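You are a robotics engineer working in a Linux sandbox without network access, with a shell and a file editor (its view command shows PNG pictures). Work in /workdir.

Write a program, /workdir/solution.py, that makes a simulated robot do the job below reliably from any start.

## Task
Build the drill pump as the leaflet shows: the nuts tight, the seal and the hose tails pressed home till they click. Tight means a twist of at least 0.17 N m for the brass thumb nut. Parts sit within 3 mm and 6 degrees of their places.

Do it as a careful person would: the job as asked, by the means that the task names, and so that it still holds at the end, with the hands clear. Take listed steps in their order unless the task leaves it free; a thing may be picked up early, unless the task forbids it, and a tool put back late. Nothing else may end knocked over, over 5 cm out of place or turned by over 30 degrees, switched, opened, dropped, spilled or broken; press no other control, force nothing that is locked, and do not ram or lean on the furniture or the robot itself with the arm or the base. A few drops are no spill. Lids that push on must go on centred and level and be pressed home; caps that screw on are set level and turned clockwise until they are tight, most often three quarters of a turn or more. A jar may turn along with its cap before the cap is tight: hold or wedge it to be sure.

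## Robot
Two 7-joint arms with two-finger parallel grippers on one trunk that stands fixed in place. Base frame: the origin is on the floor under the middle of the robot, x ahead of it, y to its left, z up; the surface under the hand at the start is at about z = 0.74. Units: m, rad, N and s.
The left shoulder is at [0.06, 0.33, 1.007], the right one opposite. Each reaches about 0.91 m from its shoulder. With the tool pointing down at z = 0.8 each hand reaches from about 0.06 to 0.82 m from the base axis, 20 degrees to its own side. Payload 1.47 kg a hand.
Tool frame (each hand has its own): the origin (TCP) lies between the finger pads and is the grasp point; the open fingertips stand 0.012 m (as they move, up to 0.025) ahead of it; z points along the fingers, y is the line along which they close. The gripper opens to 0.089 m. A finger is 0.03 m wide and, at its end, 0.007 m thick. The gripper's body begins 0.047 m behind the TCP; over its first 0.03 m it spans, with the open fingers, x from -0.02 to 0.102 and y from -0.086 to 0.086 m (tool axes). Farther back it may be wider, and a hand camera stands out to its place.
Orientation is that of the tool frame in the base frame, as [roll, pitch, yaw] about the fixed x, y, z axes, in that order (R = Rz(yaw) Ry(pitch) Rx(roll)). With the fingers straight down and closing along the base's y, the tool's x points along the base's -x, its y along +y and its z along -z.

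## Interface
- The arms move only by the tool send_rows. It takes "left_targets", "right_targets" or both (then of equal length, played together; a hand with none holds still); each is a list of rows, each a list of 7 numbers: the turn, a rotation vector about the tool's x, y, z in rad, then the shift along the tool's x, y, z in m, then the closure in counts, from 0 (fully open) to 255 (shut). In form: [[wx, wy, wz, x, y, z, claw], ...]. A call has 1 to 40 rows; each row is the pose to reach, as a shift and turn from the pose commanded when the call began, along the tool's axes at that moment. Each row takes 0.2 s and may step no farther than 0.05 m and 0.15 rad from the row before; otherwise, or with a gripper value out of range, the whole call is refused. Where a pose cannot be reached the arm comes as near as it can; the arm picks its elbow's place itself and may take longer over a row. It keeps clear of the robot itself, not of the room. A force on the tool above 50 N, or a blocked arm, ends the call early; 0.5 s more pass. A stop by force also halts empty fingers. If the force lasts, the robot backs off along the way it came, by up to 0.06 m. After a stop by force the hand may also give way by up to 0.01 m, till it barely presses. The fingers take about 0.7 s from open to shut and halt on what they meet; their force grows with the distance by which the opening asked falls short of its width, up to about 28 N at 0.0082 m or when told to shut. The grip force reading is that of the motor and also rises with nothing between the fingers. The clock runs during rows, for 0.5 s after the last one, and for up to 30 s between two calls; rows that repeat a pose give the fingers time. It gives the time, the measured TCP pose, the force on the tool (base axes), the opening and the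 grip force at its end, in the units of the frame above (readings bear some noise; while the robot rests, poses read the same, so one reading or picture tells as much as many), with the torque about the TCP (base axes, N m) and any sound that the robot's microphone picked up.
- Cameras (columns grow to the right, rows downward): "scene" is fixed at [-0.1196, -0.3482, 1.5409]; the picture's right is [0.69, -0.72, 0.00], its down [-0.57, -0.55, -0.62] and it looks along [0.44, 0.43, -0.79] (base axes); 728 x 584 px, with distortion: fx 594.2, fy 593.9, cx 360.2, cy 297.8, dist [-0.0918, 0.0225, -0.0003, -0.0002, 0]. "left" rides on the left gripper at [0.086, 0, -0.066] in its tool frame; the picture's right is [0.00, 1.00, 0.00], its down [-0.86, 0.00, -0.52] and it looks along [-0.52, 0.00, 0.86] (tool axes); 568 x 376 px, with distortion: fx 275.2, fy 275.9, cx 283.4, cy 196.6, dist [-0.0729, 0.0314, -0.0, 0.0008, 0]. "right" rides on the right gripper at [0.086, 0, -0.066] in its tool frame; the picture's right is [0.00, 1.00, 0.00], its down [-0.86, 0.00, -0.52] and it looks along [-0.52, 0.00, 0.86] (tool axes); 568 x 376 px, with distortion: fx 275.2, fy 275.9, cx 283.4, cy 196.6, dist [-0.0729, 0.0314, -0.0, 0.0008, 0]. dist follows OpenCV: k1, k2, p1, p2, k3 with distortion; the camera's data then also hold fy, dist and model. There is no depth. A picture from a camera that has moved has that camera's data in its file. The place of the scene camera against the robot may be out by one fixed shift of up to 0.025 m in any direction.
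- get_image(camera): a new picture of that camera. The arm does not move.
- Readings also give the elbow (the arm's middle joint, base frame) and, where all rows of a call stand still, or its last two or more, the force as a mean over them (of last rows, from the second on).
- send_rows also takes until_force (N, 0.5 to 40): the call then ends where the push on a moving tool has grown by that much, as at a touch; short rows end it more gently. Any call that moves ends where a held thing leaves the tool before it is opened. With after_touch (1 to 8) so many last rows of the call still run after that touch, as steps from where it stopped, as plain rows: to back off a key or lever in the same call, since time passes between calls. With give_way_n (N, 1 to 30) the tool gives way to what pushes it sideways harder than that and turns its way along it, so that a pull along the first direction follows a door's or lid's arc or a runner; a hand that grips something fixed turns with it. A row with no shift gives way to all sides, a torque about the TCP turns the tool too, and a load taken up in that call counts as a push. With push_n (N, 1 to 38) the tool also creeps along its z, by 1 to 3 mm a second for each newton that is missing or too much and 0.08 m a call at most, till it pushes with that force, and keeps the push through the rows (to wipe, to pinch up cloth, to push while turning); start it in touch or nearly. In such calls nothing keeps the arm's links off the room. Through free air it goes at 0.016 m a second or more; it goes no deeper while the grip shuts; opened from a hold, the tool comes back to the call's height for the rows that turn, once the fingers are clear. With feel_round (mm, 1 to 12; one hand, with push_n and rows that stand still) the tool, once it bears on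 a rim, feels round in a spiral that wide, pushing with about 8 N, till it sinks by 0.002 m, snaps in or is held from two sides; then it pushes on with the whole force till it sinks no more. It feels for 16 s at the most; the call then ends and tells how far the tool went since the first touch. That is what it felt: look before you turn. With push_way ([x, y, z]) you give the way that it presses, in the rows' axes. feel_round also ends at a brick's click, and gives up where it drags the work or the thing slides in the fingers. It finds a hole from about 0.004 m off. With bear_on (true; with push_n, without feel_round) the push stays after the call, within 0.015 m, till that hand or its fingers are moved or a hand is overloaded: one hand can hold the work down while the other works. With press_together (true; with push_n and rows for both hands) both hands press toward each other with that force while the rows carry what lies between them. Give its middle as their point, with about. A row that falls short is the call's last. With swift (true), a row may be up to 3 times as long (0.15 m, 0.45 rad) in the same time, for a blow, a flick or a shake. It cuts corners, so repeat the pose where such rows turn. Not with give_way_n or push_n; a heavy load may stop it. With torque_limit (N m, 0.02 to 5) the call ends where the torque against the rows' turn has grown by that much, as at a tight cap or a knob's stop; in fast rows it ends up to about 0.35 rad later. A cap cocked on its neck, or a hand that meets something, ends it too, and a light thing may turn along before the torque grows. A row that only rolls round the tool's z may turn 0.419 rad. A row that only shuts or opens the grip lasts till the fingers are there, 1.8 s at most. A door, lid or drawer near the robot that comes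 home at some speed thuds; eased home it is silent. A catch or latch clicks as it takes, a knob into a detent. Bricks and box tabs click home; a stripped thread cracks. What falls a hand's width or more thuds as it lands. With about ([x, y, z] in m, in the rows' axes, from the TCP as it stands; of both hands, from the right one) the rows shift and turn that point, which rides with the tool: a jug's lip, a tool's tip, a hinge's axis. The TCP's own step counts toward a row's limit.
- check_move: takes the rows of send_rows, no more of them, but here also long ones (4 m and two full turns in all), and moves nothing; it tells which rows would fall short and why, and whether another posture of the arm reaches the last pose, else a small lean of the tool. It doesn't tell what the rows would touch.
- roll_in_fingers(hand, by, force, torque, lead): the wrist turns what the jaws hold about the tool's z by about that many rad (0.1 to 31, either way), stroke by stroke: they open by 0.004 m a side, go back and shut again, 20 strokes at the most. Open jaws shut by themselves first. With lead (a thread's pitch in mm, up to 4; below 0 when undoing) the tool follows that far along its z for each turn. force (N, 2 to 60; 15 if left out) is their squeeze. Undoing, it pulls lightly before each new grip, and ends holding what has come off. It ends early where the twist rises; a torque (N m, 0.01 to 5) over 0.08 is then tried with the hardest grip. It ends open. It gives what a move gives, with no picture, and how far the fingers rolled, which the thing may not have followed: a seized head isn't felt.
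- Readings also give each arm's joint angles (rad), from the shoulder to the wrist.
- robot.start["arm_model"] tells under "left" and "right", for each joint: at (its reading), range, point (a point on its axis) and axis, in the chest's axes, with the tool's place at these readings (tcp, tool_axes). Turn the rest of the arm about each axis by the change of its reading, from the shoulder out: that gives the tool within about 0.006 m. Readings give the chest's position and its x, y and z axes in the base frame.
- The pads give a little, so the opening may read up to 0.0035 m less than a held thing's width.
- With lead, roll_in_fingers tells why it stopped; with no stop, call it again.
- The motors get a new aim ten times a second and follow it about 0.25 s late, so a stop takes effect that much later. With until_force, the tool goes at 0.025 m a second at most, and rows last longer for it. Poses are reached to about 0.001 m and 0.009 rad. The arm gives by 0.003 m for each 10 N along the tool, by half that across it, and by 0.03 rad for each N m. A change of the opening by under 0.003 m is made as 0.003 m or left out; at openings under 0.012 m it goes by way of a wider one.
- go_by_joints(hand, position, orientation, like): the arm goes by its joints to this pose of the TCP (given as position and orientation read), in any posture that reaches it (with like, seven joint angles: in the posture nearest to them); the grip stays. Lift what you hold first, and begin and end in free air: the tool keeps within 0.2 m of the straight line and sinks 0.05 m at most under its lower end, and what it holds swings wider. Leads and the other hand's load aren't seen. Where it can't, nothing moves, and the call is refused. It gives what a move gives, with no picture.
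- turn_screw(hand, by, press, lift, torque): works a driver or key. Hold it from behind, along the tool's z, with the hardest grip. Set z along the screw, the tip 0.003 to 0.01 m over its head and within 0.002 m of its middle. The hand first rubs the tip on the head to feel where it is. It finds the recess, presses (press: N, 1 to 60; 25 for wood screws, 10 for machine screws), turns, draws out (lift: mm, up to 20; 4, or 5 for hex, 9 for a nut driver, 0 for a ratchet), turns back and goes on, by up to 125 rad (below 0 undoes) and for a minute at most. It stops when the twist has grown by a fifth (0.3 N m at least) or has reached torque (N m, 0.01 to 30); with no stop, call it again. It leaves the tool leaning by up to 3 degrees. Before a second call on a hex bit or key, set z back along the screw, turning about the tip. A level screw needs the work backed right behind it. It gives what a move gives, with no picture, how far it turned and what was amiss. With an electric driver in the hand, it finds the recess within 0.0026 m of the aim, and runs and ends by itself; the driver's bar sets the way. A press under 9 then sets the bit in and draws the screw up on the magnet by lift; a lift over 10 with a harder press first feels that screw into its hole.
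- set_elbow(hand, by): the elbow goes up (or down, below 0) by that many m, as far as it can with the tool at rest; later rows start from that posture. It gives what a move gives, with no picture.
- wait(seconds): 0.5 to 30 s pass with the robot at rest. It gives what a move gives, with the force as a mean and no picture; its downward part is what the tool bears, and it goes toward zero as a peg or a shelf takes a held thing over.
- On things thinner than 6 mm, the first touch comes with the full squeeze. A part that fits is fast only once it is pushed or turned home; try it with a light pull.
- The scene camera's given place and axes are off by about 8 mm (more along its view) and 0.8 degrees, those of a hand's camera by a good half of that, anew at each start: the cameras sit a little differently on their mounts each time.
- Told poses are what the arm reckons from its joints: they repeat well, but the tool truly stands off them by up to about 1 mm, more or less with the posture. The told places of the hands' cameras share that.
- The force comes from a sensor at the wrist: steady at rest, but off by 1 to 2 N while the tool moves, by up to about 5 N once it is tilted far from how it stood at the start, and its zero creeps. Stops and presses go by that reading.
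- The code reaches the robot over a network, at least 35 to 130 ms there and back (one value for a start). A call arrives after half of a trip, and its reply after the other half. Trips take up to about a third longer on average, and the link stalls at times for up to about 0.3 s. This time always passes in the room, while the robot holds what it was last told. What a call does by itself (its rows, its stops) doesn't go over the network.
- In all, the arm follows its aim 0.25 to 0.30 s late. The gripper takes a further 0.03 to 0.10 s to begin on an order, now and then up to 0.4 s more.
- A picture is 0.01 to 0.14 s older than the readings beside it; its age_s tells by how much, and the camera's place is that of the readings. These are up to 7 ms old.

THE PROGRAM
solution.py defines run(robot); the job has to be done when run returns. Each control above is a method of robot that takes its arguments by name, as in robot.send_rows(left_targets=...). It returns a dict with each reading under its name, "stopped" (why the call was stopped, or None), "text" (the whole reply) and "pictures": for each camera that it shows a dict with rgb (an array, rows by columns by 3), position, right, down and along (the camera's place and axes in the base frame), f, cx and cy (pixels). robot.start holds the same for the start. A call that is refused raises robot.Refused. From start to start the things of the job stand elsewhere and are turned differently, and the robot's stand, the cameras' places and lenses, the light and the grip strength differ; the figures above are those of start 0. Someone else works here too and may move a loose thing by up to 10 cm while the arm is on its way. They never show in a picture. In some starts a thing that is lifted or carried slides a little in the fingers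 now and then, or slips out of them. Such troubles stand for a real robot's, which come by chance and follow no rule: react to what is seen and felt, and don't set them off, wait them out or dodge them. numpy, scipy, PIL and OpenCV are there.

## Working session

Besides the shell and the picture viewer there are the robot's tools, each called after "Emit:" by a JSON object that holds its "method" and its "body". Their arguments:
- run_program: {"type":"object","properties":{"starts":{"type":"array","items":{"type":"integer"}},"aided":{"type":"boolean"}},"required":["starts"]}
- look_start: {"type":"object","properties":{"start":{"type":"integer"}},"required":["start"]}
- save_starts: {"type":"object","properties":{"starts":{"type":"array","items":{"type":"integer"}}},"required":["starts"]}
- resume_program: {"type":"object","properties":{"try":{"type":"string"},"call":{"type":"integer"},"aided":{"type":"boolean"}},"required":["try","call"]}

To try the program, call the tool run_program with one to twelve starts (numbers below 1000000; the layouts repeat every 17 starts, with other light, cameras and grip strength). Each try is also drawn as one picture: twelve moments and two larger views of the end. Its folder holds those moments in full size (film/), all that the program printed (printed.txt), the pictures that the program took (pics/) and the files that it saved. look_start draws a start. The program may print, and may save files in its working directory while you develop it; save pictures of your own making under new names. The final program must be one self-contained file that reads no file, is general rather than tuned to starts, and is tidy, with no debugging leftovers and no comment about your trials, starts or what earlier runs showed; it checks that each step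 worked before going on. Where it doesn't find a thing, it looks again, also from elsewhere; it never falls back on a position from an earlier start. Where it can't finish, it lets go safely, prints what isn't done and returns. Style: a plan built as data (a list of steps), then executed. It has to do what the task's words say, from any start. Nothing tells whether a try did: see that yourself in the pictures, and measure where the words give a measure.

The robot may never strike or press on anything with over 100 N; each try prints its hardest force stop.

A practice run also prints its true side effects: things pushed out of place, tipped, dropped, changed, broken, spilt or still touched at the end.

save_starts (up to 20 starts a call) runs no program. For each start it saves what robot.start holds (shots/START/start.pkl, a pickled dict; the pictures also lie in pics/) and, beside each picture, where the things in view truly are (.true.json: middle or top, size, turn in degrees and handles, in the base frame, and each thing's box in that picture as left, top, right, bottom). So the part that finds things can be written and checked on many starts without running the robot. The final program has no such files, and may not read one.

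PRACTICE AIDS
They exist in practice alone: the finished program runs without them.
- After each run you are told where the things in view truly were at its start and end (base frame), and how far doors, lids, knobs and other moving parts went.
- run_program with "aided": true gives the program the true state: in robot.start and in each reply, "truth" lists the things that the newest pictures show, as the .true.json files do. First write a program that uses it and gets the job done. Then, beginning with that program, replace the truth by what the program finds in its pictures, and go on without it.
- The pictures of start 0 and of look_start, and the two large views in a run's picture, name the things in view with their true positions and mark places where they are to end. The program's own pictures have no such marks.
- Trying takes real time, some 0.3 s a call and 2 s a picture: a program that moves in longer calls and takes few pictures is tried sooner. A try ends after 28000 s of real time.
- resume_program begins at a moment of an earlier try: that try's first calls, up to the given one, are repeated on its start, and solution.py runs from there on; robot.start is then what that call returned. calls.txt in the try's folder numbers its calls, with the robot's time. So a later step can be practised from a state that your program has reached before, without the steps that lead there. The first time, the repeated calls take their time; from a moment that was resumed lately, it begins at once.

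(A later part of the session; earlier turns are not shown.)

View /workdir/v/a.png

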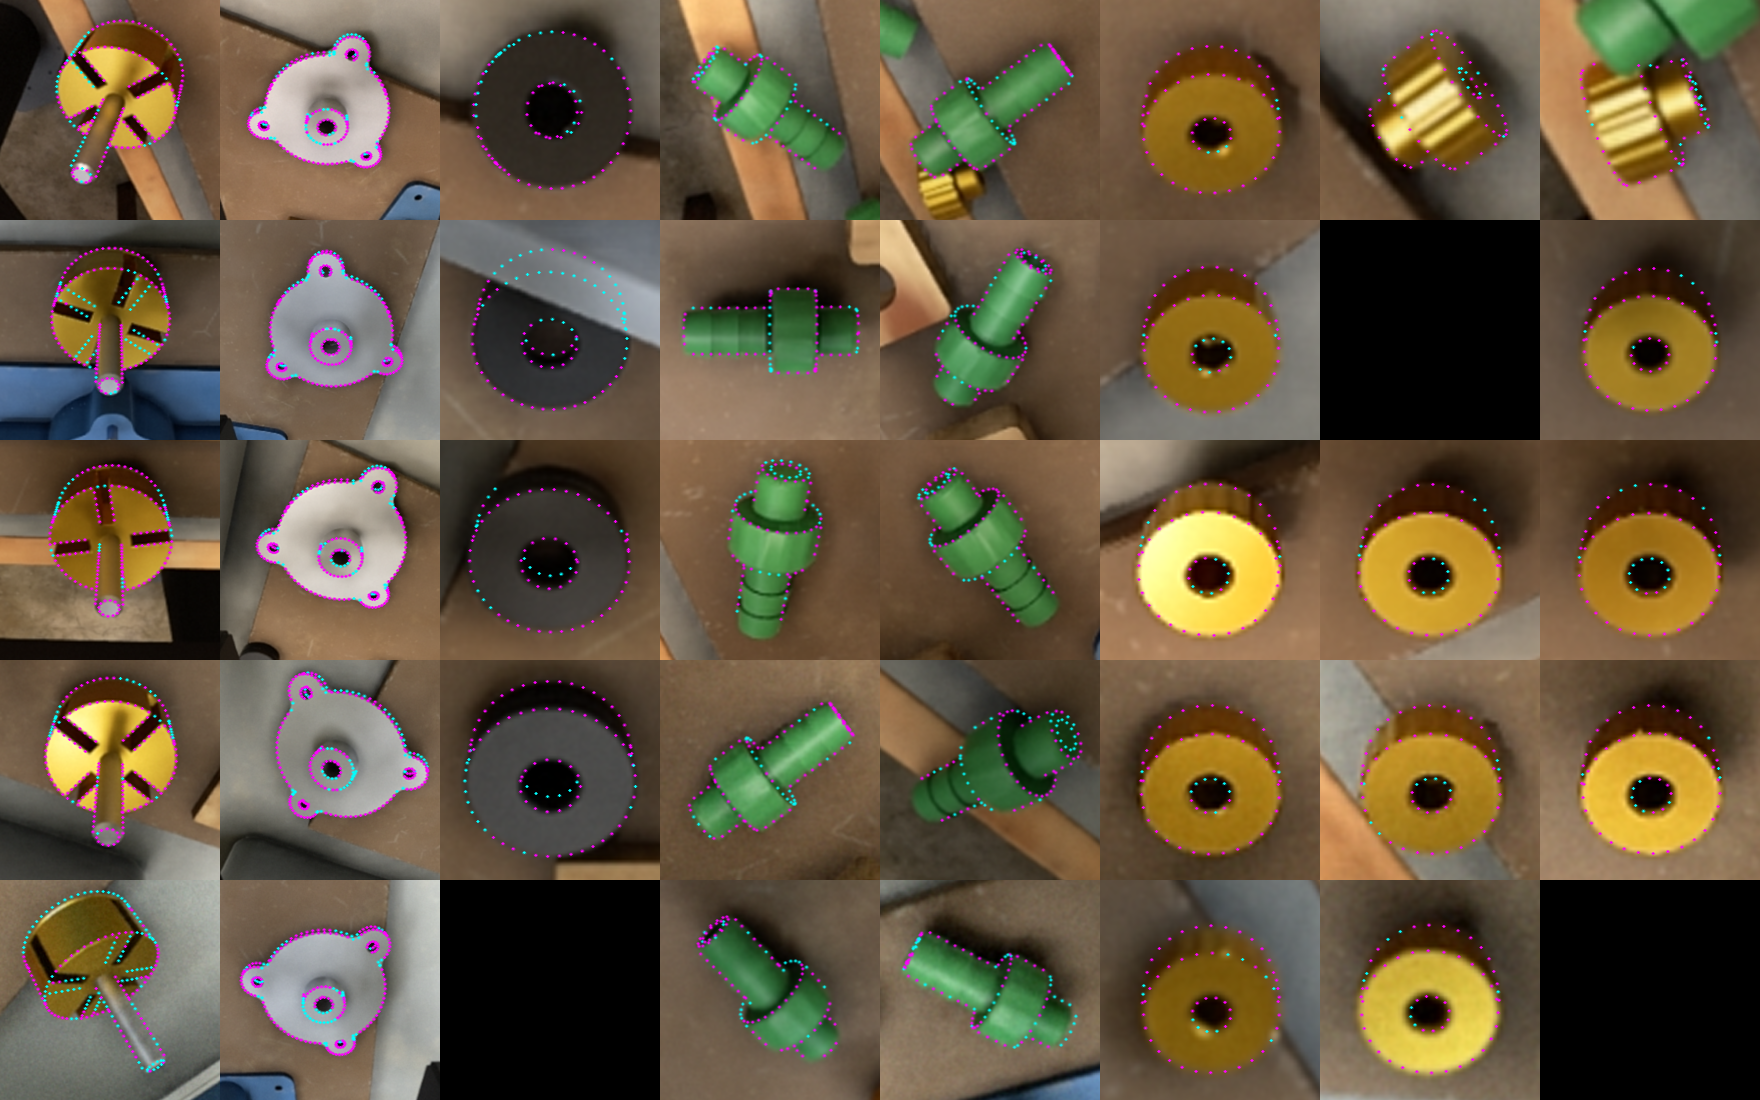

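```bash
cd /workdir && ls -la . src dev && cat src/00_head.py src/10_shapes.py
```

```text
.:
total 152
drwxr-xr-x  9 agent agent 4096 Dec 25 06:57 .
drwxr-xr-x 22 root  root  4096 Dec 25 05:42 ..
-rw-r--r--  1 agent agent 2330 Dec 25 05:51 base0.py
-rw-r--r--  1 agent agent  293 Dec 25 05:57 cal0.pkl
-rw-r--r--  1 agent agent  749 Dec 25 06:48 d2.py
drwxr-xr-x  2 agent agent 4096 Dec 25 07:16 dev
-rw-r--r--  1 agent agent  932 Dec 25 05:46 dump.py
-rw-r--r--  1 agent agent 1862 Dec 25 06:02 kin0.py
-rw-r--r--  1 agent agent 1770 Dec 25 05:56 m_body.py
-rw-r--r--  1 agent agent 2869 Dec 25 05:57 m_parts.py
-rw-r--r--  1 agent agent  980 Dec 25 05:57 m_rect.py
-rw-r--r--  1 agent agent 3130 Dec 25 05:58 m_small.py
-rw-r--r--  1 agent agent 5365 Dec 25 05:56 meas.py
-rw-r--r--  1 agent agent  905 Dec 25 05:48 mont.py
-rw-r--r--  1 agent agent 6356 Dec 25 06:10 ph0.py
drwxr-xr-x  2 agent agent 4096 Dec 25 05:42 pics
drwxr-xr-x 41 agent agent 4096 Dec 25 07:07 runs
drwxr-xr-x 19 agent agent 4096 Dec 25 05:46 shots
-rw-r--r--  1 agent agent 9485 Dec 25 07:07 solution.py
drwxr-xr-x  2 agent agent 4096 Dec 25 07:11 src
drwxr-xr-x  3 agent agent 4096 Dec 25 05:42 start0
-rw-r--r--  1 agent agent  423 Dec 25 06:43 t.py
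-rw-r--r--  1 agent agent 1316 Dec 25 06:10 tA.py
-rw-r--r--  1 agent agent 1489 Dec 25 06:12 tB.py
-rw-r--r--  1 agent agent  719 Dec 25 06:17 tC.py
-rw-r--r--  1 agent agent  977 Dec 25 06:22 tD.py
-rw-r--r--  1 agent agent  372 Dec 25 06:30 tE.py
-rw-r--r--  1 agent agent 1237 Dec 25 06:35 tF.py
-rw-r--r--  1 agent agent  791 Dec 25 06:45 tG.py
-rw-r--r--  1 agent agent  757 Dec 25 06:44 tH.py
-rw-r--r--  1 agent agent  368 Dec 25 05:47 unp.py
drwxr-xr-x  2 agent agent 4096 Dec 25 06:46 v

dev:
total 132
drwxr-xr-x 2 agent agent  4096 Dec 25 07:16 .
drwxr-xr-x 9 agent agent  4096 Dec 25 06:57 ..
-rw-r--r-- 1 agent agent 11217 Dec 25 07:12 cal.pkl
-rw-r--r-- 1 agent agent  2425 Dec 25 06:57 collect.py
-rw-r--r-- 1 agent agent  1684 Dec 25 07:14 data.py
-rw-r--r-- 1 agent agent  1460 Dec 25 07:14 found18.pkl
-rw-r--r-- 1 agent agent  1460 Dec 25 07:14 found19.pkl
-rw-r--r-- 1 agent agent  1460 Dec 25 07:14 found20.pkl
-rw-r--r-- 1 agent agent  1460 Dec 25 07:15 found21.pkl
-rw-r--r-- 1 agent agent  1460 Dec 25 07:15 found22.pkl
-rw-r--r-- 1 agent agent  1460 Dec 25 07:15 found23.pkl
-rw-r--r-- 1 agent agent  1460 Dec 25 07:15 found24.pkl
-rw-r--r-- 1 agent agent  1460 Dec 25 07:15 found25.pkl
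-rw-r--r-- 1 agent agent  1460 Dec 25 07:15 found26.pkl
-rw-r--r-- 1 agent agent  1460 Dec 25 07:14 found27.pkl
-rw-r--r-- 1 agent agent  1460 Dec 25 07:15 found28.pkl
-rw-r--r-- 1 agent agent  1460 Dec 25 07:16 found29.pkl
-rw-r--r-- 1 agent agent  1460 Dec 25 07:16 found30.pkl
-rw-r--r-- 1 agent agent  1460 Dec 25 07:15 found31.pkl
-rw-r--r-- 1 agent agent  1460 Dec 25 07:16 found32.pkl
-rw-r--r-- 1 agent agent  1460 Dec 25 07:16 found33.pkl
-rw-r--r-- 1 agent agent  1460 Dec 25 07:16 found34.pkl
-rw-r--r-- 1 agent agent  1115 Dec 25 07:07 probe.py
-rw-r--r-- 1 agent agent   900 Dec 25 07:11 t_cal.py
-rw-r--r-- 1 agent agent  1121 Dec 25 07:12 t_col.py
-rw-r--r-- 1 agent agent  2109 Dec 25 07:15 t_find.py
-rw-r--r-- 1 agent agent   491 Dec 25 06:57 t_ik.py
-rw-r--r-- 1 agent agent  1103 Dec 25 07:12 t_ortho.py
-rw-r--r-- 1 agent agent   829 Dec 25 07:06 t_probe.py
-rw-r--r-- 1 agent agent  1357 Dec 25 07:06 t_probe2.py
-rw-r--r-- 1 agent agent  1157 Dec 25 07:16 t_show.py

src:
total 44
drwxr-xr-x 2 agent agent  4096 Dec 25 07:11 .
drwxr-xr-x 9 agent agent  4096 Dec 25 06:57 ..
-rw-r--r-- 1 agent agent  2131 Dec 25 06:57 00_head.py
-rw-r--r-- 1 agent agent  9192 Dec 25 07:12 10_shapes.py
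-rw-r--r-- 1 agent agent 11452 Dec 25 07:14 20_vision.py
-rw-r--r-- 1 agent agent  6241 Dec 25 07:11 30_arm.py
"""Builds the drill pump: rotor, vanes, gasket, cover, nuts, seal, hose tails.

Lengths are in mm, poses are 4 x 4 matrices in the base frame.  Things are found
by fitting the outlines of their models to the pictures of the hand cameras.
"""
from collections import namedtuple
from functools import lru_cache
from itertools import product

import cv2
import numpy as np
from numpy.linalg import inv, norm
from scipy import ndimage
from scipy.spatial.transform import Rotation

X, Y, Z = np.eye(3)


class Trouble(Exception):
    """Something did not work, but may at another try."""


# ---------------------------------------------------------------- poses

def frame(rotation=np.eye(3), position=(0, 0, 0)):
    pose = np.eye(4)
    pose[:3, :3], pose[:3, 3] = rotation, position
    return pose


def shift(x=0.0, y=0.0, z=0.0):
    return frame(position=(x, y, z))


def rotation_by(vector):
    return Rotation.from_rotvec(vector).as_matrix()


def rotation_vector(matrix):
    return Rotation.from_matrix(matrix[..., :3, :3]).as_rotvec()


def turn(axis, degrees):
    return frame(rotation_by(axis * np.radians(degrees)))


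def squared_up(matrix):
    """The rotation nearest to a matrix of rounded readings."""
    return Rotation.from_matrix(np.array(matrix)).as_matrix()


def placed(pose, points):
    """Points of a pose's own frame in the outer frame; takes a stack of poses too."""
    return points @ np.swapaxes(pose[..., :3, :3], -1, -2) + pose[..., None, :3, 3]


def unit(vectors):
    return vectors / (norm(vectors, axis=-1, keepdims=True) + 1e-12)


def polar(radius, degrees):
    return radius * np.cos(np.radians(degrees)), radius * np.sin(np.radians(degrees))


def angle_between(a, b):
    return np.degrees(np.arccos(np.clip(np.sum(a * b, axis=-1), -1, 1)))


def swing(a, b):
    """The shortest rotation vector that takes direction a to direction b."""
    return unit(np.cross(a, b)) * np.radians(angle_between(a, b))


def pointing(yaw, lean=0.0):
    """The tool pointing down, its camera towards the robot at yaw 0 and lowered by a lean above 0."""
    return turn(Z, yaw) @ turn(Y, 180 - lean)


# ---------------------------------------------------------------- shapes

Solid = namedtuple("Solid", "centre half is_round bore bore_at bevel")


def post(radius, z0, z1, at=(0, 0), bore=0.0, bore_at=None, bevel=0.0):
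    return Solid((*at, (z0 + z1) / 2), (radius, radius, (z1 - z0) / 2), True, bore, bore_at or at, bevel)


def block(x0, x1, y0, y1, z0, z1, bore=0.0, bore_at=None, bevel=0.0):
    """A box; its bevel rounds the upright corners."""
    centre = ((x0 + x1) / 2, (y0 + y1) / 2, (z0 + z1) / 2)
    return Solid(centre, (abs(x1 - x0) / 2, abs(y1 - y0) / 2, abs(z1 - z0) / 2), False, bore,
                 bore_at or centre[:2], bevel)


def ring(radius, z, at=(0, 0)):
    """Points of a level circle, each followed by its direction."""
    count = int(max(12, min(2.5 * radius, 30 + radius)))
    c, s = polar(1.0, (np.arange(count) + 0.5) * 360 / count)
    return np.stack([at[0] + radius * c, at[1] + radius * s, z + 0 * c, -s, c, 0 * c], 1)


def stretch(a, b, trim=0.0):
    """Points of a straight edge, each followed by its direction."""
    a, way = np.array(a, float), np.subtract(b, a)
    length = norm(way) - 2 * trim
    count = int(max(1, min(length / 2.5, 15 + length / 15)))
    along = trim + length * (np.arange(count) + 0.5) / count
    return np.hstack([a + along[:, None] * unit(way), np.tile(unit(way), (count, 1))])


def solid_edges(solid):
    (x, y, z), (a, b, c) = solid.centre, solid.half
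    corners = [(x - a, y - b), (x + a, y - b), (x + a, y + b), (x - a, y + b)]
    edges = []
    for level in (z - c, z + c):
        if solid.is_round:
            edges.append(ring(a - solid.bevel, level, (x, y)))
        else:
            edges += [stretch((*p, level), (*q, level), solid.bevel)
                      for p, q in zip(corners, corners[1:] + corners[:1])]
        if solid.bore:
            edges.append(ring(solid.bore, level, solid.bore_at))
    if not solid.is_round and not solid.bevel and c > 4:
        edges += [stretch((*p, z - c), (*p, z + c)) for p in corners]
    edges = np.vstack(edges)
    return edges[norm(edges[:, :2] - solid.bore_at, axis=1) > solid.bore - 0.1]


def solid_corners(solid):
    """Points whose hull is the solid."""
    if solid.is_round:
        outline = np.transpose(polar(1.0, np.arange(0, 360, 15)))
    else:
        outline = list(product((-1, 1), repeat=2))
    return np.array([(*p, z) for p in outline for z in (-1, 1)]) * solid.half + solid.centre


def solid_core(solid):
    """Points well inside the solid's material."""
    if solid.is_round:
        return ring((solid.half[0] + solid.bore) / 2, solid.centre[2], solid.centre[:2])[::2, :3]
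    return np.array(list(product((-0.6, 0, 0.6), repeat=3))) * solid.half + solid.centre


def slab_span(start, way, half):
    """Where rays enter and leave the space between two faces."""
    way = np.where(abs(way) < 1e-9, 1e-9, way)
    return -start / way - half / abs(way), -start / way + half / abs(way)


def circle_span(start, way, radius):
    """Where rays enter and leave an upright cylinder; a miss leaves before it enters."""
    speed = np.sum(way ** 2, -1) + 1e-12
    middle = -np.sum(start * way, -1) / speed
    square = middle ** 2 - (np.sum(start ** 2, -1) - radius ** 2) / speed
    half = np.sign(square) * np.sqrt(abs(square))
    return middle - half, middle + half


class Shape:
    """Cylinders and boxes along z, with the edges that a picture of them shows."""

    def __init__(self, solids, marks=()):
        self.solids = solids
        self.centre, self.half, self.is_round, self.bore, self.bore_at, _ = map(np.array, zip(*solids))
        self.hulls = [solid_corners(solid) for solid in solids]
        self.corners = np.vstack(self.hulls)
        self.middle = (self.corners.min(0) + self.corners.max(0)) / 2
        self.radius = norm(self.corners - self.middle, axis=1).max()
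        self.core = np.vstack([solid_core(solid) for solid in solids])
        edges = [solid_edges(solid) for solid in solids]
        self.edges = np.vstack([own[~np.delete(self.holds(own[:, :3], 0.3), k, 1).any(1)]
                                for k, own in enumerate(edges)] + list(marks))

    def holds(self, points, margin):
        """For each point and each solid: whether the point lies within the margin of it."""
        local = points[..., None, :] - self.centre
        inside = (abs(local) < self.half + margin).all(-1)
        inside &= ~self.is_round | (norm(local[..., :2], axis=-1) < self.half[:, 0] + margin)
        return inside & (norm(points[..., None, :2] - self.bore_at, axis=-1) > self.bore - max(margin, 1e-6))

    def outline(self, eye):
        """The edges, and the flanks of the cylinders as seen from the eye."""
        flanks = []
        for (x, y, z), (radius, _, height) in zip(self.centre[self.is_round], self.half[self.is_round]):
            distance = np.hypot(eye[0] - x, eye[1] - y)
            if height > 2 and distance > 1.3 * radius:
                bearing = np.degrees(np.arctan2(eye[1] - y, eye[0] - x))
                for side in (-1, 1):
                    dx, dy = polar(radius, bearing + side * np.degrees(np.arccos(radius / distance)))
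                    flanks.append(stretch((x + dx, y + dy, z - height), (x + dx, y + dy, z + height), 0.7))
        return np.vstack([self.edges] + flanks)

    def hides(self, eye, points, margin):
        """Whether the shape, grown by the margin, stands between the eye and each point."""
        start, way = eye - self.centre, (points - eye)[:, None]
        enter, leave = slab_span(start, way, self.half + margin)
        first, last = circle_span(start[:, :2], way[..., :2], self.half[:, 0] + margin)
        enter = np.maximum(enter.max(-1), np.where(self.is_round, first, 0).clip(0))
        leave = np.minimum(leave.min(-1), np.where(self.is_round, last, 1).clip(None, 1))
        first, last = circle_span(eye[:2] - self.bore_at, way[..., :2], self.bore - margin)
        return ((enter < leave) & ~((self.bore > 0) & (first <= enter) & (leave <= last))).any(1)


STUDS = [polar(46, bearing) for bearing in (0, 120, 240)]
PORTS = [(0, 76), (0, -76)]
TABLE = -12.0                       # the table's top, from the board's

BODY = Shape([block(-58, 60, -95, 95, 0, 5.3, bevel=11), post(43, 5.3, 14, bore=5.2),
              post(43, 14, 40, bore=32, bore_at=(-3, 0))]
             + [post(11, 5.3, 40, at) for at in STUDS] + [post(3, 40, 64, at, bevel=1) for at in STUDS]
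             + [post(15, 5.3, 40, at, bore=7.15) for at in PORTS]
             + [block(-15, 15, y / 2, y, 5.3, 40, bore=7.15, bore_at=(0, y), bevel=0.1) for _, y in PORTS],
             [ring(3.4, 5.3, at) for at in product((-44, 46), (-80, 80))])
BOARD = Shape([block(-165, 165, -290, 290, TABLE, 0, bevel=8), block(-41, 11, 124, 176, 0, 12, bore=5.2, bevel=3),
               block(-120, -80, 95, 270, 0, 9, bevel=3)]
              + [block(-48, -12, y - 18, y + 18, 0, 14, bore=7.75, bevel=3) for y in (-150, -230)]
              + [block(30, 140, y - 4, y + 4, 0, 10, bevel=1) for y in (-185, -225)])
ROTOR = Shape([post(5, 0, 7, bevel=1), post(28, 7, 33), post(5, 33, 79, bevel=1.3)],
              [stretch(*placed(turn(Z, bearing), np.array([(10, y, 33), (27, y, 33)])))
               for bearing in (0, 90, 180, 270) for y in (-3.3, 3.3)])
VANE = Shape([block(-9, 9, -2.5, 2.5, 0, 24)])
GASKET = Shape([post(43, 0, 3, bore=35)] + [post(11, 0, 3, at, bore=3.5) for at in STUDS])
COVER = Shape([post(43, 0, 7, bore=5.85), post(13.5, 7, 22, bore=5.85)]
              + [post(11, 0, 7, at, bore=3.5) for at in STUDS])
NUT = Shape([post(7, 0, 7, bore=3.3, bevel=0.3), post(11.8, 7, 18, bore=3.3, bevel=0.3)])
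SEAL = Shape([post(17.2, 0, 7, bore=13.5), post(17.2, 7, 13, bore=6.1)])
TAIL = Shape([post(7, 0, 12, bore=4, bevel=0.7), post(12.3, 12, 25, bore=4, bevel=0.5),
              post(6.8, 25, 50, bore=4, bevel=1.2)])

WIDEST = 88.9
CAMERA = np.array([86.4, 0, -66.4])         # a hand's camera and its line of sight, in the tool's frame
SIGHT = np.array([-0.5173, 0, 0.8558])


def fingertips(opening):
    """How far the fingertips stand ahead of the TCP."""
    return np.sqrt(55 ** 2 - (opening / 2 - 9) ** 2) - 30.04


@lru_cache(maxsize=None)
def fingers(opening):
    tip, face = fingertips(opening), opening / 2
    links = [(15, 0, 7, 0, 39), (13, 0, 13, 10, 52), (7, 8, 30, 45, 68), (7, 25, 50, 60, 85)]
    return Shape([block(-x, x, side * (face + y0), side * (face + y1), tip - z1, tip - z0)
                  for x, y0, y1, z0, z1 in links for side in (-1, 1)])


class Thing:
    """A shape at a pose."""

    def __init__(self, shape, pose):
        self.shape, self.pose = shape, pose

    @property
    def middle(self):
        return placed(self.pose, self.shape.middle[None])[0]

    def hides(self, eye, points, margin):
        local = placed(inv(self.pose), np.vstack([eye, points]))
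        rays, towards = unit(local[1:] - local[0]), self.shape.middle - local[0]
        near = norm(np.cross(rays, towards), axis=1) < self.shape.radius + margin
        hidden = np.zeros(len(points), bool)
        if near.any():
            hidden[near] = self.shape.hides(local[0], local[1:][near], margin)
        return hidden
```

```bash
cd /workdir && cat src/20_vision.py src/30_arm.py
```

```text
# ---------------------------------------------------------------- pictures

class View:
    """A picture of a hand's camera, taken at rest."""

    def __init__(self, picture, arm):
        self.arm, self.picture = arm, picture
        axes = squared_up([picture["right"], picture["down"], picture["along"]]).T
        self.told = frame(axes, 1000 * np.array(picture["position"]))
        self.image = cv2.GaussianBlur(picture["rgb"].astype(np.float32), (0, 0), 0.6)
        self.fingers = Thing(fingers(round(arm.width)), arm.pose)
        self.masks = {}

    @property
    def pose(self):
        return self.told @ self.arm.mount

    def lens(self, local):
        """Pixels of points given in the camera's frame."""
        picture = self.picture
        k1, k2, p1, p2, k3 = picture["dist"]
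        x, y = np.clip(local[:, :2] / np.maximum(local[:, 2:], 1), -1.5, 1.5).T
        r = x * x + y * y
        gain = 1 + r * (k1 + r * (k2 + r * k3))
        return np.stack([picture["f"] * (x * gain + 2 * p1 * x * y + p2 * (r + 2 * x * x)) + picture["cx"],
                         picture["fy"] * (y * gain + p1 * (r + 2 * y * y) + 2 * p2 * x * y) + picture["cy"]], 1)

    def pixels(self, points):
        return self.lens(placed(inv(self.pose), points))

    def at(self, image, pixels):
        """An image's values at the pixels; those outside it read its border."""
        return image[np.clip(np.rint(pixels[..., 1]).astype(int), 0, image.shape[0] - 1),
                     np.clip(np.rint(pixels[..., 0]).astype(int), 0, image.shape[1] - 1)]

    def beside(self, things):
        """An image that is true away from the things and from the picture's border."""
        mask = np.zeros(self.image.shape[:2], np.uint8)
        mask[2:-2, 2:-2] = 1
        for thing in things:
            for hull in thing.shape.hulls:
                cv2.fillConvexPoly(mask, cv2.convexHull(self.pixels(placed(thing.pose, hull)).astype(np.int32)), 0)
        return cv2.erode(mask, np.ones((7, 7), np.uint8)) > 0

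    def shows(self, points, others=()):
        """Whether each point is in the picture, with neither the fingers nor other things in front of it."""
        key = self.arm.mount.round(0).tobytes()
        if key not in self.masks:
            self.masks = {key: self.beside([self.fingers])}
        shown = self.at(self.masks[key], self.pixels(points))
        for thing in others:
            shown[shown] = ~thing.hides(self.pose[:3, 3], points[shown], -0.4)
        return shown

    def coloured(self, colour):
        """An image of how well each pixel has a colour (0 to 1)."""
        return colour(*np.moveaxis(self.image * self.arm.white_balance.astype(np.float32) + 4, 2, 0))

    def grain(self):
        """An image of complex numbers: the edges' strength (up to 1) at twice the angle of their normal."""
        slope = cv2.Sobel(self.image, -1, 1, 0) / 8 + 1j * cv2.Sobel(self.image, -1, 0, 1) / 8
        return ndimage.gaussian_filter(np.sum(slope ** 2, 2) / (np.sum(abs(slope) ** 2, 2) + 60), 1.0)

    def outline(self, thing, others):
        """A thing's edge points that should show here: in its frame, as pixels, and the edges' normals."""
        eye = (inv(thing.pose) @ self.pose)[:3, 3]
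        edges = thing.shape.outline(eye)
        edges = edges[~thing.shape.hides(eye, edges[:, :3], -0.3)]
        edges = edges[self.shows(placed(thing.pose, edges[:, :3]), others)]
        pixels = self.pixels(placed(thing.pose, edges[:, :3]))
        along = unit(self.pixels(placed(thing.pose, edges[:, :3] + 0.1 * edges[:, 3:])) - pixels)
        return edges[:, :3], pixels, along[:, ::-1] * (-1, 1)

    def nearest_edges(self, pixels, normals, reach):
        """How far along each normal the likeliest edge lies, and how clear it is (0 to 1)."""
        if not len(pixels):
            return np.zeros(0), np.zeros(0)
        steps = np.arange(-reach - 1, reach + 1.01, 0.5)
        spots = pixels[:, None] + steps[:, None] * normals[:, None]
        aside = (normals[:, ::-1] * (-1, 1))[:, None]
        profile = sum(cv2.remap(self.image, (spots + k * aside).astype(np.float32), None, cv2.INTER_CUBIC)
                      for k in (-1, 0, 1)) / 3
        slope, steps = norm(profile[:, 2:] - profile[:, :-2], axis=2), steps[2:-2]
        before, here, after = slope[:, :-2], slope[:, 1:-1], slope[:, 2:]
        peaks = here * ((here >= before) & (here >= after))
        best = np.arange(len(pixels)), np.argmax(np.sqrt(peaks) * np.exp(-0.5 * (steps / reach) ** 2), 1)
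        bend = np.minimum(before[best] - 2 * here[best] + after[best], -1e-6)
        offsets = steps[best[1]] + 0.25 * np.clip((before[best] - after[best]) / bend, -2, 2)
        return offsets, np.clip(peaks[best] / 6 - 0.5, 0, 1)


def moved_by(thing, step, axes):
    """The thing's pose after a shift and a turn about its middle, both given along the axes."""
    middle = thing.middle
    return frame(rotation_by(axes @ step[3:]), middle + axes @ step[:3]) @ shift(*-middle) @ thing.pose


def slack(level=20.0, upward=20.0, tilt=30.0, spin=30.0):
    """How far a fit may doubt a pose: shifts in mm and turns in degrees."""
    return np.r_[level, level, upward, np.radians([tilt, tilt, spin])]


def fit(things, views, others, reaches, doubt, axes=np.eye(3), arms=()):
    """Moves the things until their outlines lie on the pictures' edges; sets the arms' camera mounts too."""
    doubt = np.r_[np.tile(doubt, len(things)), np.tile(slack(6, 6, 1, 1), len(arms))]
    total = np.zeros(len(doubt))
    for reach in reaches:
        slopes, offsets, clarity = [], [], []
        for (k, thing), view in product(enumerate(things), views):
            points, pixels, normals = view.outline(thing, [t for t in others if t is not thing])
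            found = view.nearest_edges(pixels, normals, reach)
            points = placed(thing.pose, points)
            local = placed(inv(view.pose), points)
            by_local = np.stack([np.sum((view.lens(local + 0.1 * axis) - pixels) * normals, 1) / 0.1
                                 for axis in np.eye(3)], 1)
            by_base = by_local @ view.pose[:3, :3].T
            rows = np.zeros((len(points), len(total) // 6, 6))
            rows[:, k] = np.hstack([by_base @ axes, np.cross(points - thing.middle, by_base) @ axes])
            if view.arm in arms:
                rows[:, len(things) + arms.index(view.arm)] = -np.hstack([by_local, np.cross(local, by_local)])
            slopes.append(rows.reshape(len(points), len(total)))
            offsets.append(found[0])
            clarity.append(found[1])
        slopes, offsets, clarity = map(np.concatenate, (slopes, offsets, clarity))
        step = np.zeros(len(total))
        for scale in np.array([4, 2, 1, 1, 1]) * max(0.3, reach / 6):
            weighted = slopes.T * clarity / (1 + ((offsets - slopes @ step) / scale) ** 2)
            step = np.linalg.solve(weighted @ slopes + np.diag(doubt ** -2), weighted @ offsets - total / doubt ** 2)
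        total += step
        for thing, own in zip(things, step.reshape(-1, 6)):
            thing.pose = moved_by(thing, own, axes)
        for arm, own in zip(arms, step.reshape(-1, 6)[len(things):]):
            arm.mount = arm.mount @ frame(rotation_by(own[3:]), own[:3])


def agreement(thing, views, others):
    """The share of a thing's outline that the pictures bear out, and the number of its points in view."""
    matches = []
    for view in views:
        _, pixels, normals = view.outline(thing, [t for t in others if t is not thing])
        offsets, clarity = view.nearest_edges(pixels, normals, 1.5)
        matches.append(clarity / (1 + (offsets / 0.8) ** 4))
    matches = np.concatenate(matches)
    return matches.sum() / max(len(matches), 1), len(matches)


def ramp(value, low, high):
    return np.clip((value - low) / (high - low), 0, 1)


def blue(r, g, b):
    return ramp(b / r, 1.2, 1.5)


def green(r, g, b):
    return ramp(g / np.maximum(r, b), 1.1, 1.3)


def red(r, g, b):
    return ramp(r / g, 1.5, 1.9) * ramp(b / g, 0.55, 0.75)


def brass(r, g, b):
    return ramp(b / g, 0.62, 0.42) * ramp(r / g, 0.85, 0.95)


def dark(r, g, b):
    return ramp(b / r, 0.75, 0.9) * ramp(b / r, 1.5, 1.3) * ramp(g, 125, 85)


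def pale(r, g, b):
    return ramp(b / r, 0.85, 0.97) * ramp(b / r, 1.3, 1.15) * ramp(g, 120, 190)


def wooden(r, g, b):
    return ramp(b / r, 0.85, 0.7)


BOARD_COLOUR = np.array([135.0, 105.0, 85.0])


def attitudes(tilts, spins=(0,)):
    """Ways for a thing to lie: every tilt towards all sides, with every spin about its own axis."""
    found = []
    for tilt in tilts:
        bearings = np.linspace(0, 360, 1 + int(22 * np.sin(np.radians(tilt))), endpoint=False)
        found += [turn(Z, bearing) @ turn(Y, tilt) @ turn(Z, spin) for bearing in bearings for spin in spins]
    return found


def likely_places(kind, views, alike, grid):
    """The points of a grid (heights, rows, columns) that show a patch of the kind's colour, best first."""
    points = grid.reshape(-1, 3)
    votes, count = 0, 0.5
    for view in views:
        shown = view.shows(points)
        votes = votes + shown * view.at(view.coloured(kind.colour) * view.beside(alike), view.pixels(points))
        count = count + shown
    share = (votes / count).reshape(grid.shape[:3])
    cells = kind.shape.radius / norm(grid[0, 0, 1] - grid[0, 0, 0])
    patch = (ndimage.gaussian_filter(share, (0, cells / 2.5, cells / 2.5), mode="nearest")
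             - 0.7 * ndimage.gaussian_filter(share, (0, cells, cells), mode="nearest"))
    peaks = (patch == ndimage.maximum_filter(patch, (9, int(1.5 * cells), int(1.5 * cells)))) & (patch > 0.03)
    return grid[peaks][np.argsort(-patch[peaks])]


def search(kind, views, others, seed, span, floors):
    """The pose that best explains the pictures near a seed, resting at about one of the floor heights."""
    steps = np.arange(-span, span + 1, 2.0)
    grid = np.array(list(product(seed[0] + steps, seed[1] + steps, floors)))
    cues = [(view, view.grain(), cv2.blur(view.coloured(kind.colour), (3, 3)),
             view.pixels(grid)[:, None] - view.pixels(grid.mean(0)[None])) for view in views]
    guesses = []
    for attitude in kind.attitudes:
        corners = placed(attitude, kind.shape.corners)
        resting = shift(*-placed(attitude, kind.shape.middle[None])[0, :2], -corners[:, 2].min()) @ attitude
        thing, score = Thing(kind.shape, shift(*grid.mean(0)) @ resting), np.zeros(len(grid))
        for view, grain, colour, moves in cues:
            _, pixels, normals = view.outline(thing, [])
            every = slice(None, None, 1 + len(pixels) // 120)
            wanted = (normals[every, 0] - 1j * normals[every, 1]) ** 2
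            score += (view.at(grain, pixels[every] + moves) @ wanted).real / (len(wanted) + 10)
            core = view.pixels(placed(thing.pose, kind.shape.core[::1 + len(kind.shape.core) // 30]))
            score += 0.4 * view.at(colour, core + moves).mean(1)
        guesses.append((score.max(), Thing(kind.shape, shift(*grid[score.argmax()]) @ resting)))
    guesses = [thing for _, thing in sorted(guesses, key=lambda guess: -guess[0])[:5]]
    for thing in guesses:
        fit([thing], views, others, (4, 3, 2, 1.5), slack(10, 5, 15, 15))
    shares = [agreement(thing, views, others) for thing in guesses]
    best = np.argmax([(share - 0.45) * np.sqrt(count) for share, count in shares])
    return guesses[best].pose, shares[best][0]


# ---------------------------------------------------------------- arms

class Chain:
    """The joint model of one arm.  Its third joint is kept at zero, with the elbow up."""

    FREE = [0, 1, 3, 4, 5]

    def __init__(self, start, hand):
        model, chest = start["arm_model"][hand], np.array(start["chest position"])
        self.rest, self.limits = np.array(model["at"]), np.array(model["range"])
        self.points = 1000 * (np.array(model["point"]) + chest)
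        self.axes = unit(np.array(model["axis"]))
        self.tool = frame(squared_up(model["tool_axes"]).T, 1000 * (np.array(model["tcp"]) + chest))
        self.shoulder = self.points[0]

    def forward(self, angles):
        """Tool poses, and the joints' places and axes, for a stack of postures."""
        rotation, offset = np.eye(3), np.zeros((len(angles), 3))
        points, axes = [], []
        for point, axis, change in zip(self.points, self.axes, (angles - self.rest).T):
            points.append(rotation @ point + offset)
            rotation = rotation @ rotation_by(change[:, None] * axis)
            axes.append(rotation @ axis)
            offset = points[-1] - rotation @ point
        moved = np.tile(np.eye(4), (len(angles), 1, 1))
        moved[:, :3, :3], moved[:, :3, 3] = rotation, offset
        return moved @ self.tool, np.stack(points, 1), np.stack(axes, 1)

    def solve(self, poses):
        """Postures for a stack of tool poses, and their room to the joint limits (below 0: out of reach)."""
        angles = np.tile([0, 0, 0, 2.0, 0, 1.15, 0], (len(poses), 1))
        wrist = poses[:, :3, 3] - 150 * poses[:, :3, 2] - self.shoulder
        angles[:, 0] = self.axes[0, 2] * np.arctan2(wrist[:, 1], wrist[:, 0])
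        for _ in range(16):
            tool, points, axes = self.forward(angles)
            error = np.hstack([poses[:, :3, 3] - tool[:, :3, 3], 300 * (poses[:, :3, 2] - tool[:, :3, 2])])
            slopes = np.concatenate([np.cross(axes, tool[:, None, :3, 3] - points),
                                     300 * np.cross(axes, tool[:, None, :3, 2])], 2)[:, self.FREE]
            step = np.linalg.solve(slopes @ slopes.transpose(0, 2, 1) + 50 * np.eye(5),
                                   slopes @ error[..., None])[..., 0]
            angles[:, self.FREE] += step / np.maximum(1, 2 * abs(step).max(1, keepdims=True))
        angles[:, 6] = np.sum(axes[:, 6] * rotation_vector(poses @ inv(tool)), 1)
        room = np.minimum(angles - self.limits[:, 0], self.limits[:, 1] - angles).min(1)
        return angles, np.where(norm(error, axis=1) < 2, room, -1)


class Arm:
    """One arm with its gripper and camera.  It keeps track of the pose last commanded."""

    ROW_SHIFT, ROW_TURN = 35.0, 0.13

    def __init__(self, robot, hand):
        self.robot, self.hand = robot, hand
        self.side = 1 if hand == "left" else -1
        self.chain = Chain(robot.start, hand)
        self.mount = np.eye(4)          # the camera's true pose in its told frame
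        self.read(robot.start)
        self.aim, self.opening = self.pose, WIDEST

    def read(self, reply):
        self.reply = reply
        self.pose = frame(Rotation.from_euler("xyz", reply[self.hand + "_orientation"]).as_matrix(),
                          1000 * np.array(reply[self.hand + "_position"]))
        self.width = 1000 * reply[self.hand + "_gripper_width"]
        self.force = np.array(reply[self.hand + "_force"])

    def call(self, control, **arguments):
        try:
            self.read(control(**arguments))
        except self.robot.Refused as refusal:
            raise Trouble(f"the {self.hand} arm was refused: {refusal}") from refusal

    def follow(self, poses, **options):
        """Plays the poses as rows; tells whether the call was stopped."""
        claw = int(np.clip(round((WIDEST - self.opening) / 0.3486), 0, 255))
        for first in range(0, len(poses), 40):
            part = poses[first:first + 40]
            steps = inv(self.aim) @ np.array(part)
            rows = [[*row, claw] for row in np.hstack([rotation_vector(steps), steps[:, :3, 3] / 1000]).tolist()]
            self.call(self.robot.send_rows, **{self.hand + "_targets": rows}, **options)
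            stopped = bool(self.reply["stopped"])
            astray = norm(self.pose[:3, 3] - part[-1][:3, 3]) > 12 or "out of reach" in self.reply["text"]
            self.aim = self.pose if stopped or astray or "push_n" in options else part[-1]
            if stopped or astray:
                return True
        return False

    def line(self, start, end, stride=None):
        """Rows along the straight way between two poses."""
        way, spin = end[:3, 3] - start[:3, 3], rotation_vector(inv(start) @ end)
        count = int(max(norm(way) / (stride or self.ROW_SHIFT), norm(spin) / self.ROW_TURN)) + 1
        return [frame(start[:3, :3] @ rotation_by(spin * share), start[:3, 3] + way * share)
                for share in np.arange(1, count + 1) / count]

    def go(self, *waypoints):
        """Goes through free air by the waypoints and comes to rest at the last one."""
        rows = []
        for start, end in zip((self.aim,) + waypoints, waypoints):
            rows += self.line(start, end)
        if self.follow(rows + rows[-1:] * 2):
            raise Trouble(f"the {self.hand} arm did not get through: {self.reply['stopped']}")

    def feel(self, pose, force):
        """Goes slowly straight to a pose; tells whether it met something on the way."""
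        return self.follow(self.line(self.aim, pose), until_force=force)

    def set_opening(self, opening):
        self.opening = opening
        self.follow([self.aim])

    def swing_to(self, pose):
        """Goes by its joints, from high up to a pose high up."""
        angles, _ = self.chain.solve(pose[None])
        self.call(self.robot.go_by_joints, hand=self.hand, position=(pose[:3, 3] / 1000).tolist(),
                  orientation=Rotation.from_matrix(pose[:3, :3]).as_euler("xyz").tolist(), like=angles[0].tolist())
        if self.reply["stopped"] or norm(self.pose[:3, 3] - pose[:3, 3]) > 12:
            self.aim = self.pose
            raise Trouble(f"the {self.hand} arm did not get through: {self.reply['stopped']}")
        self.aim = pose
```

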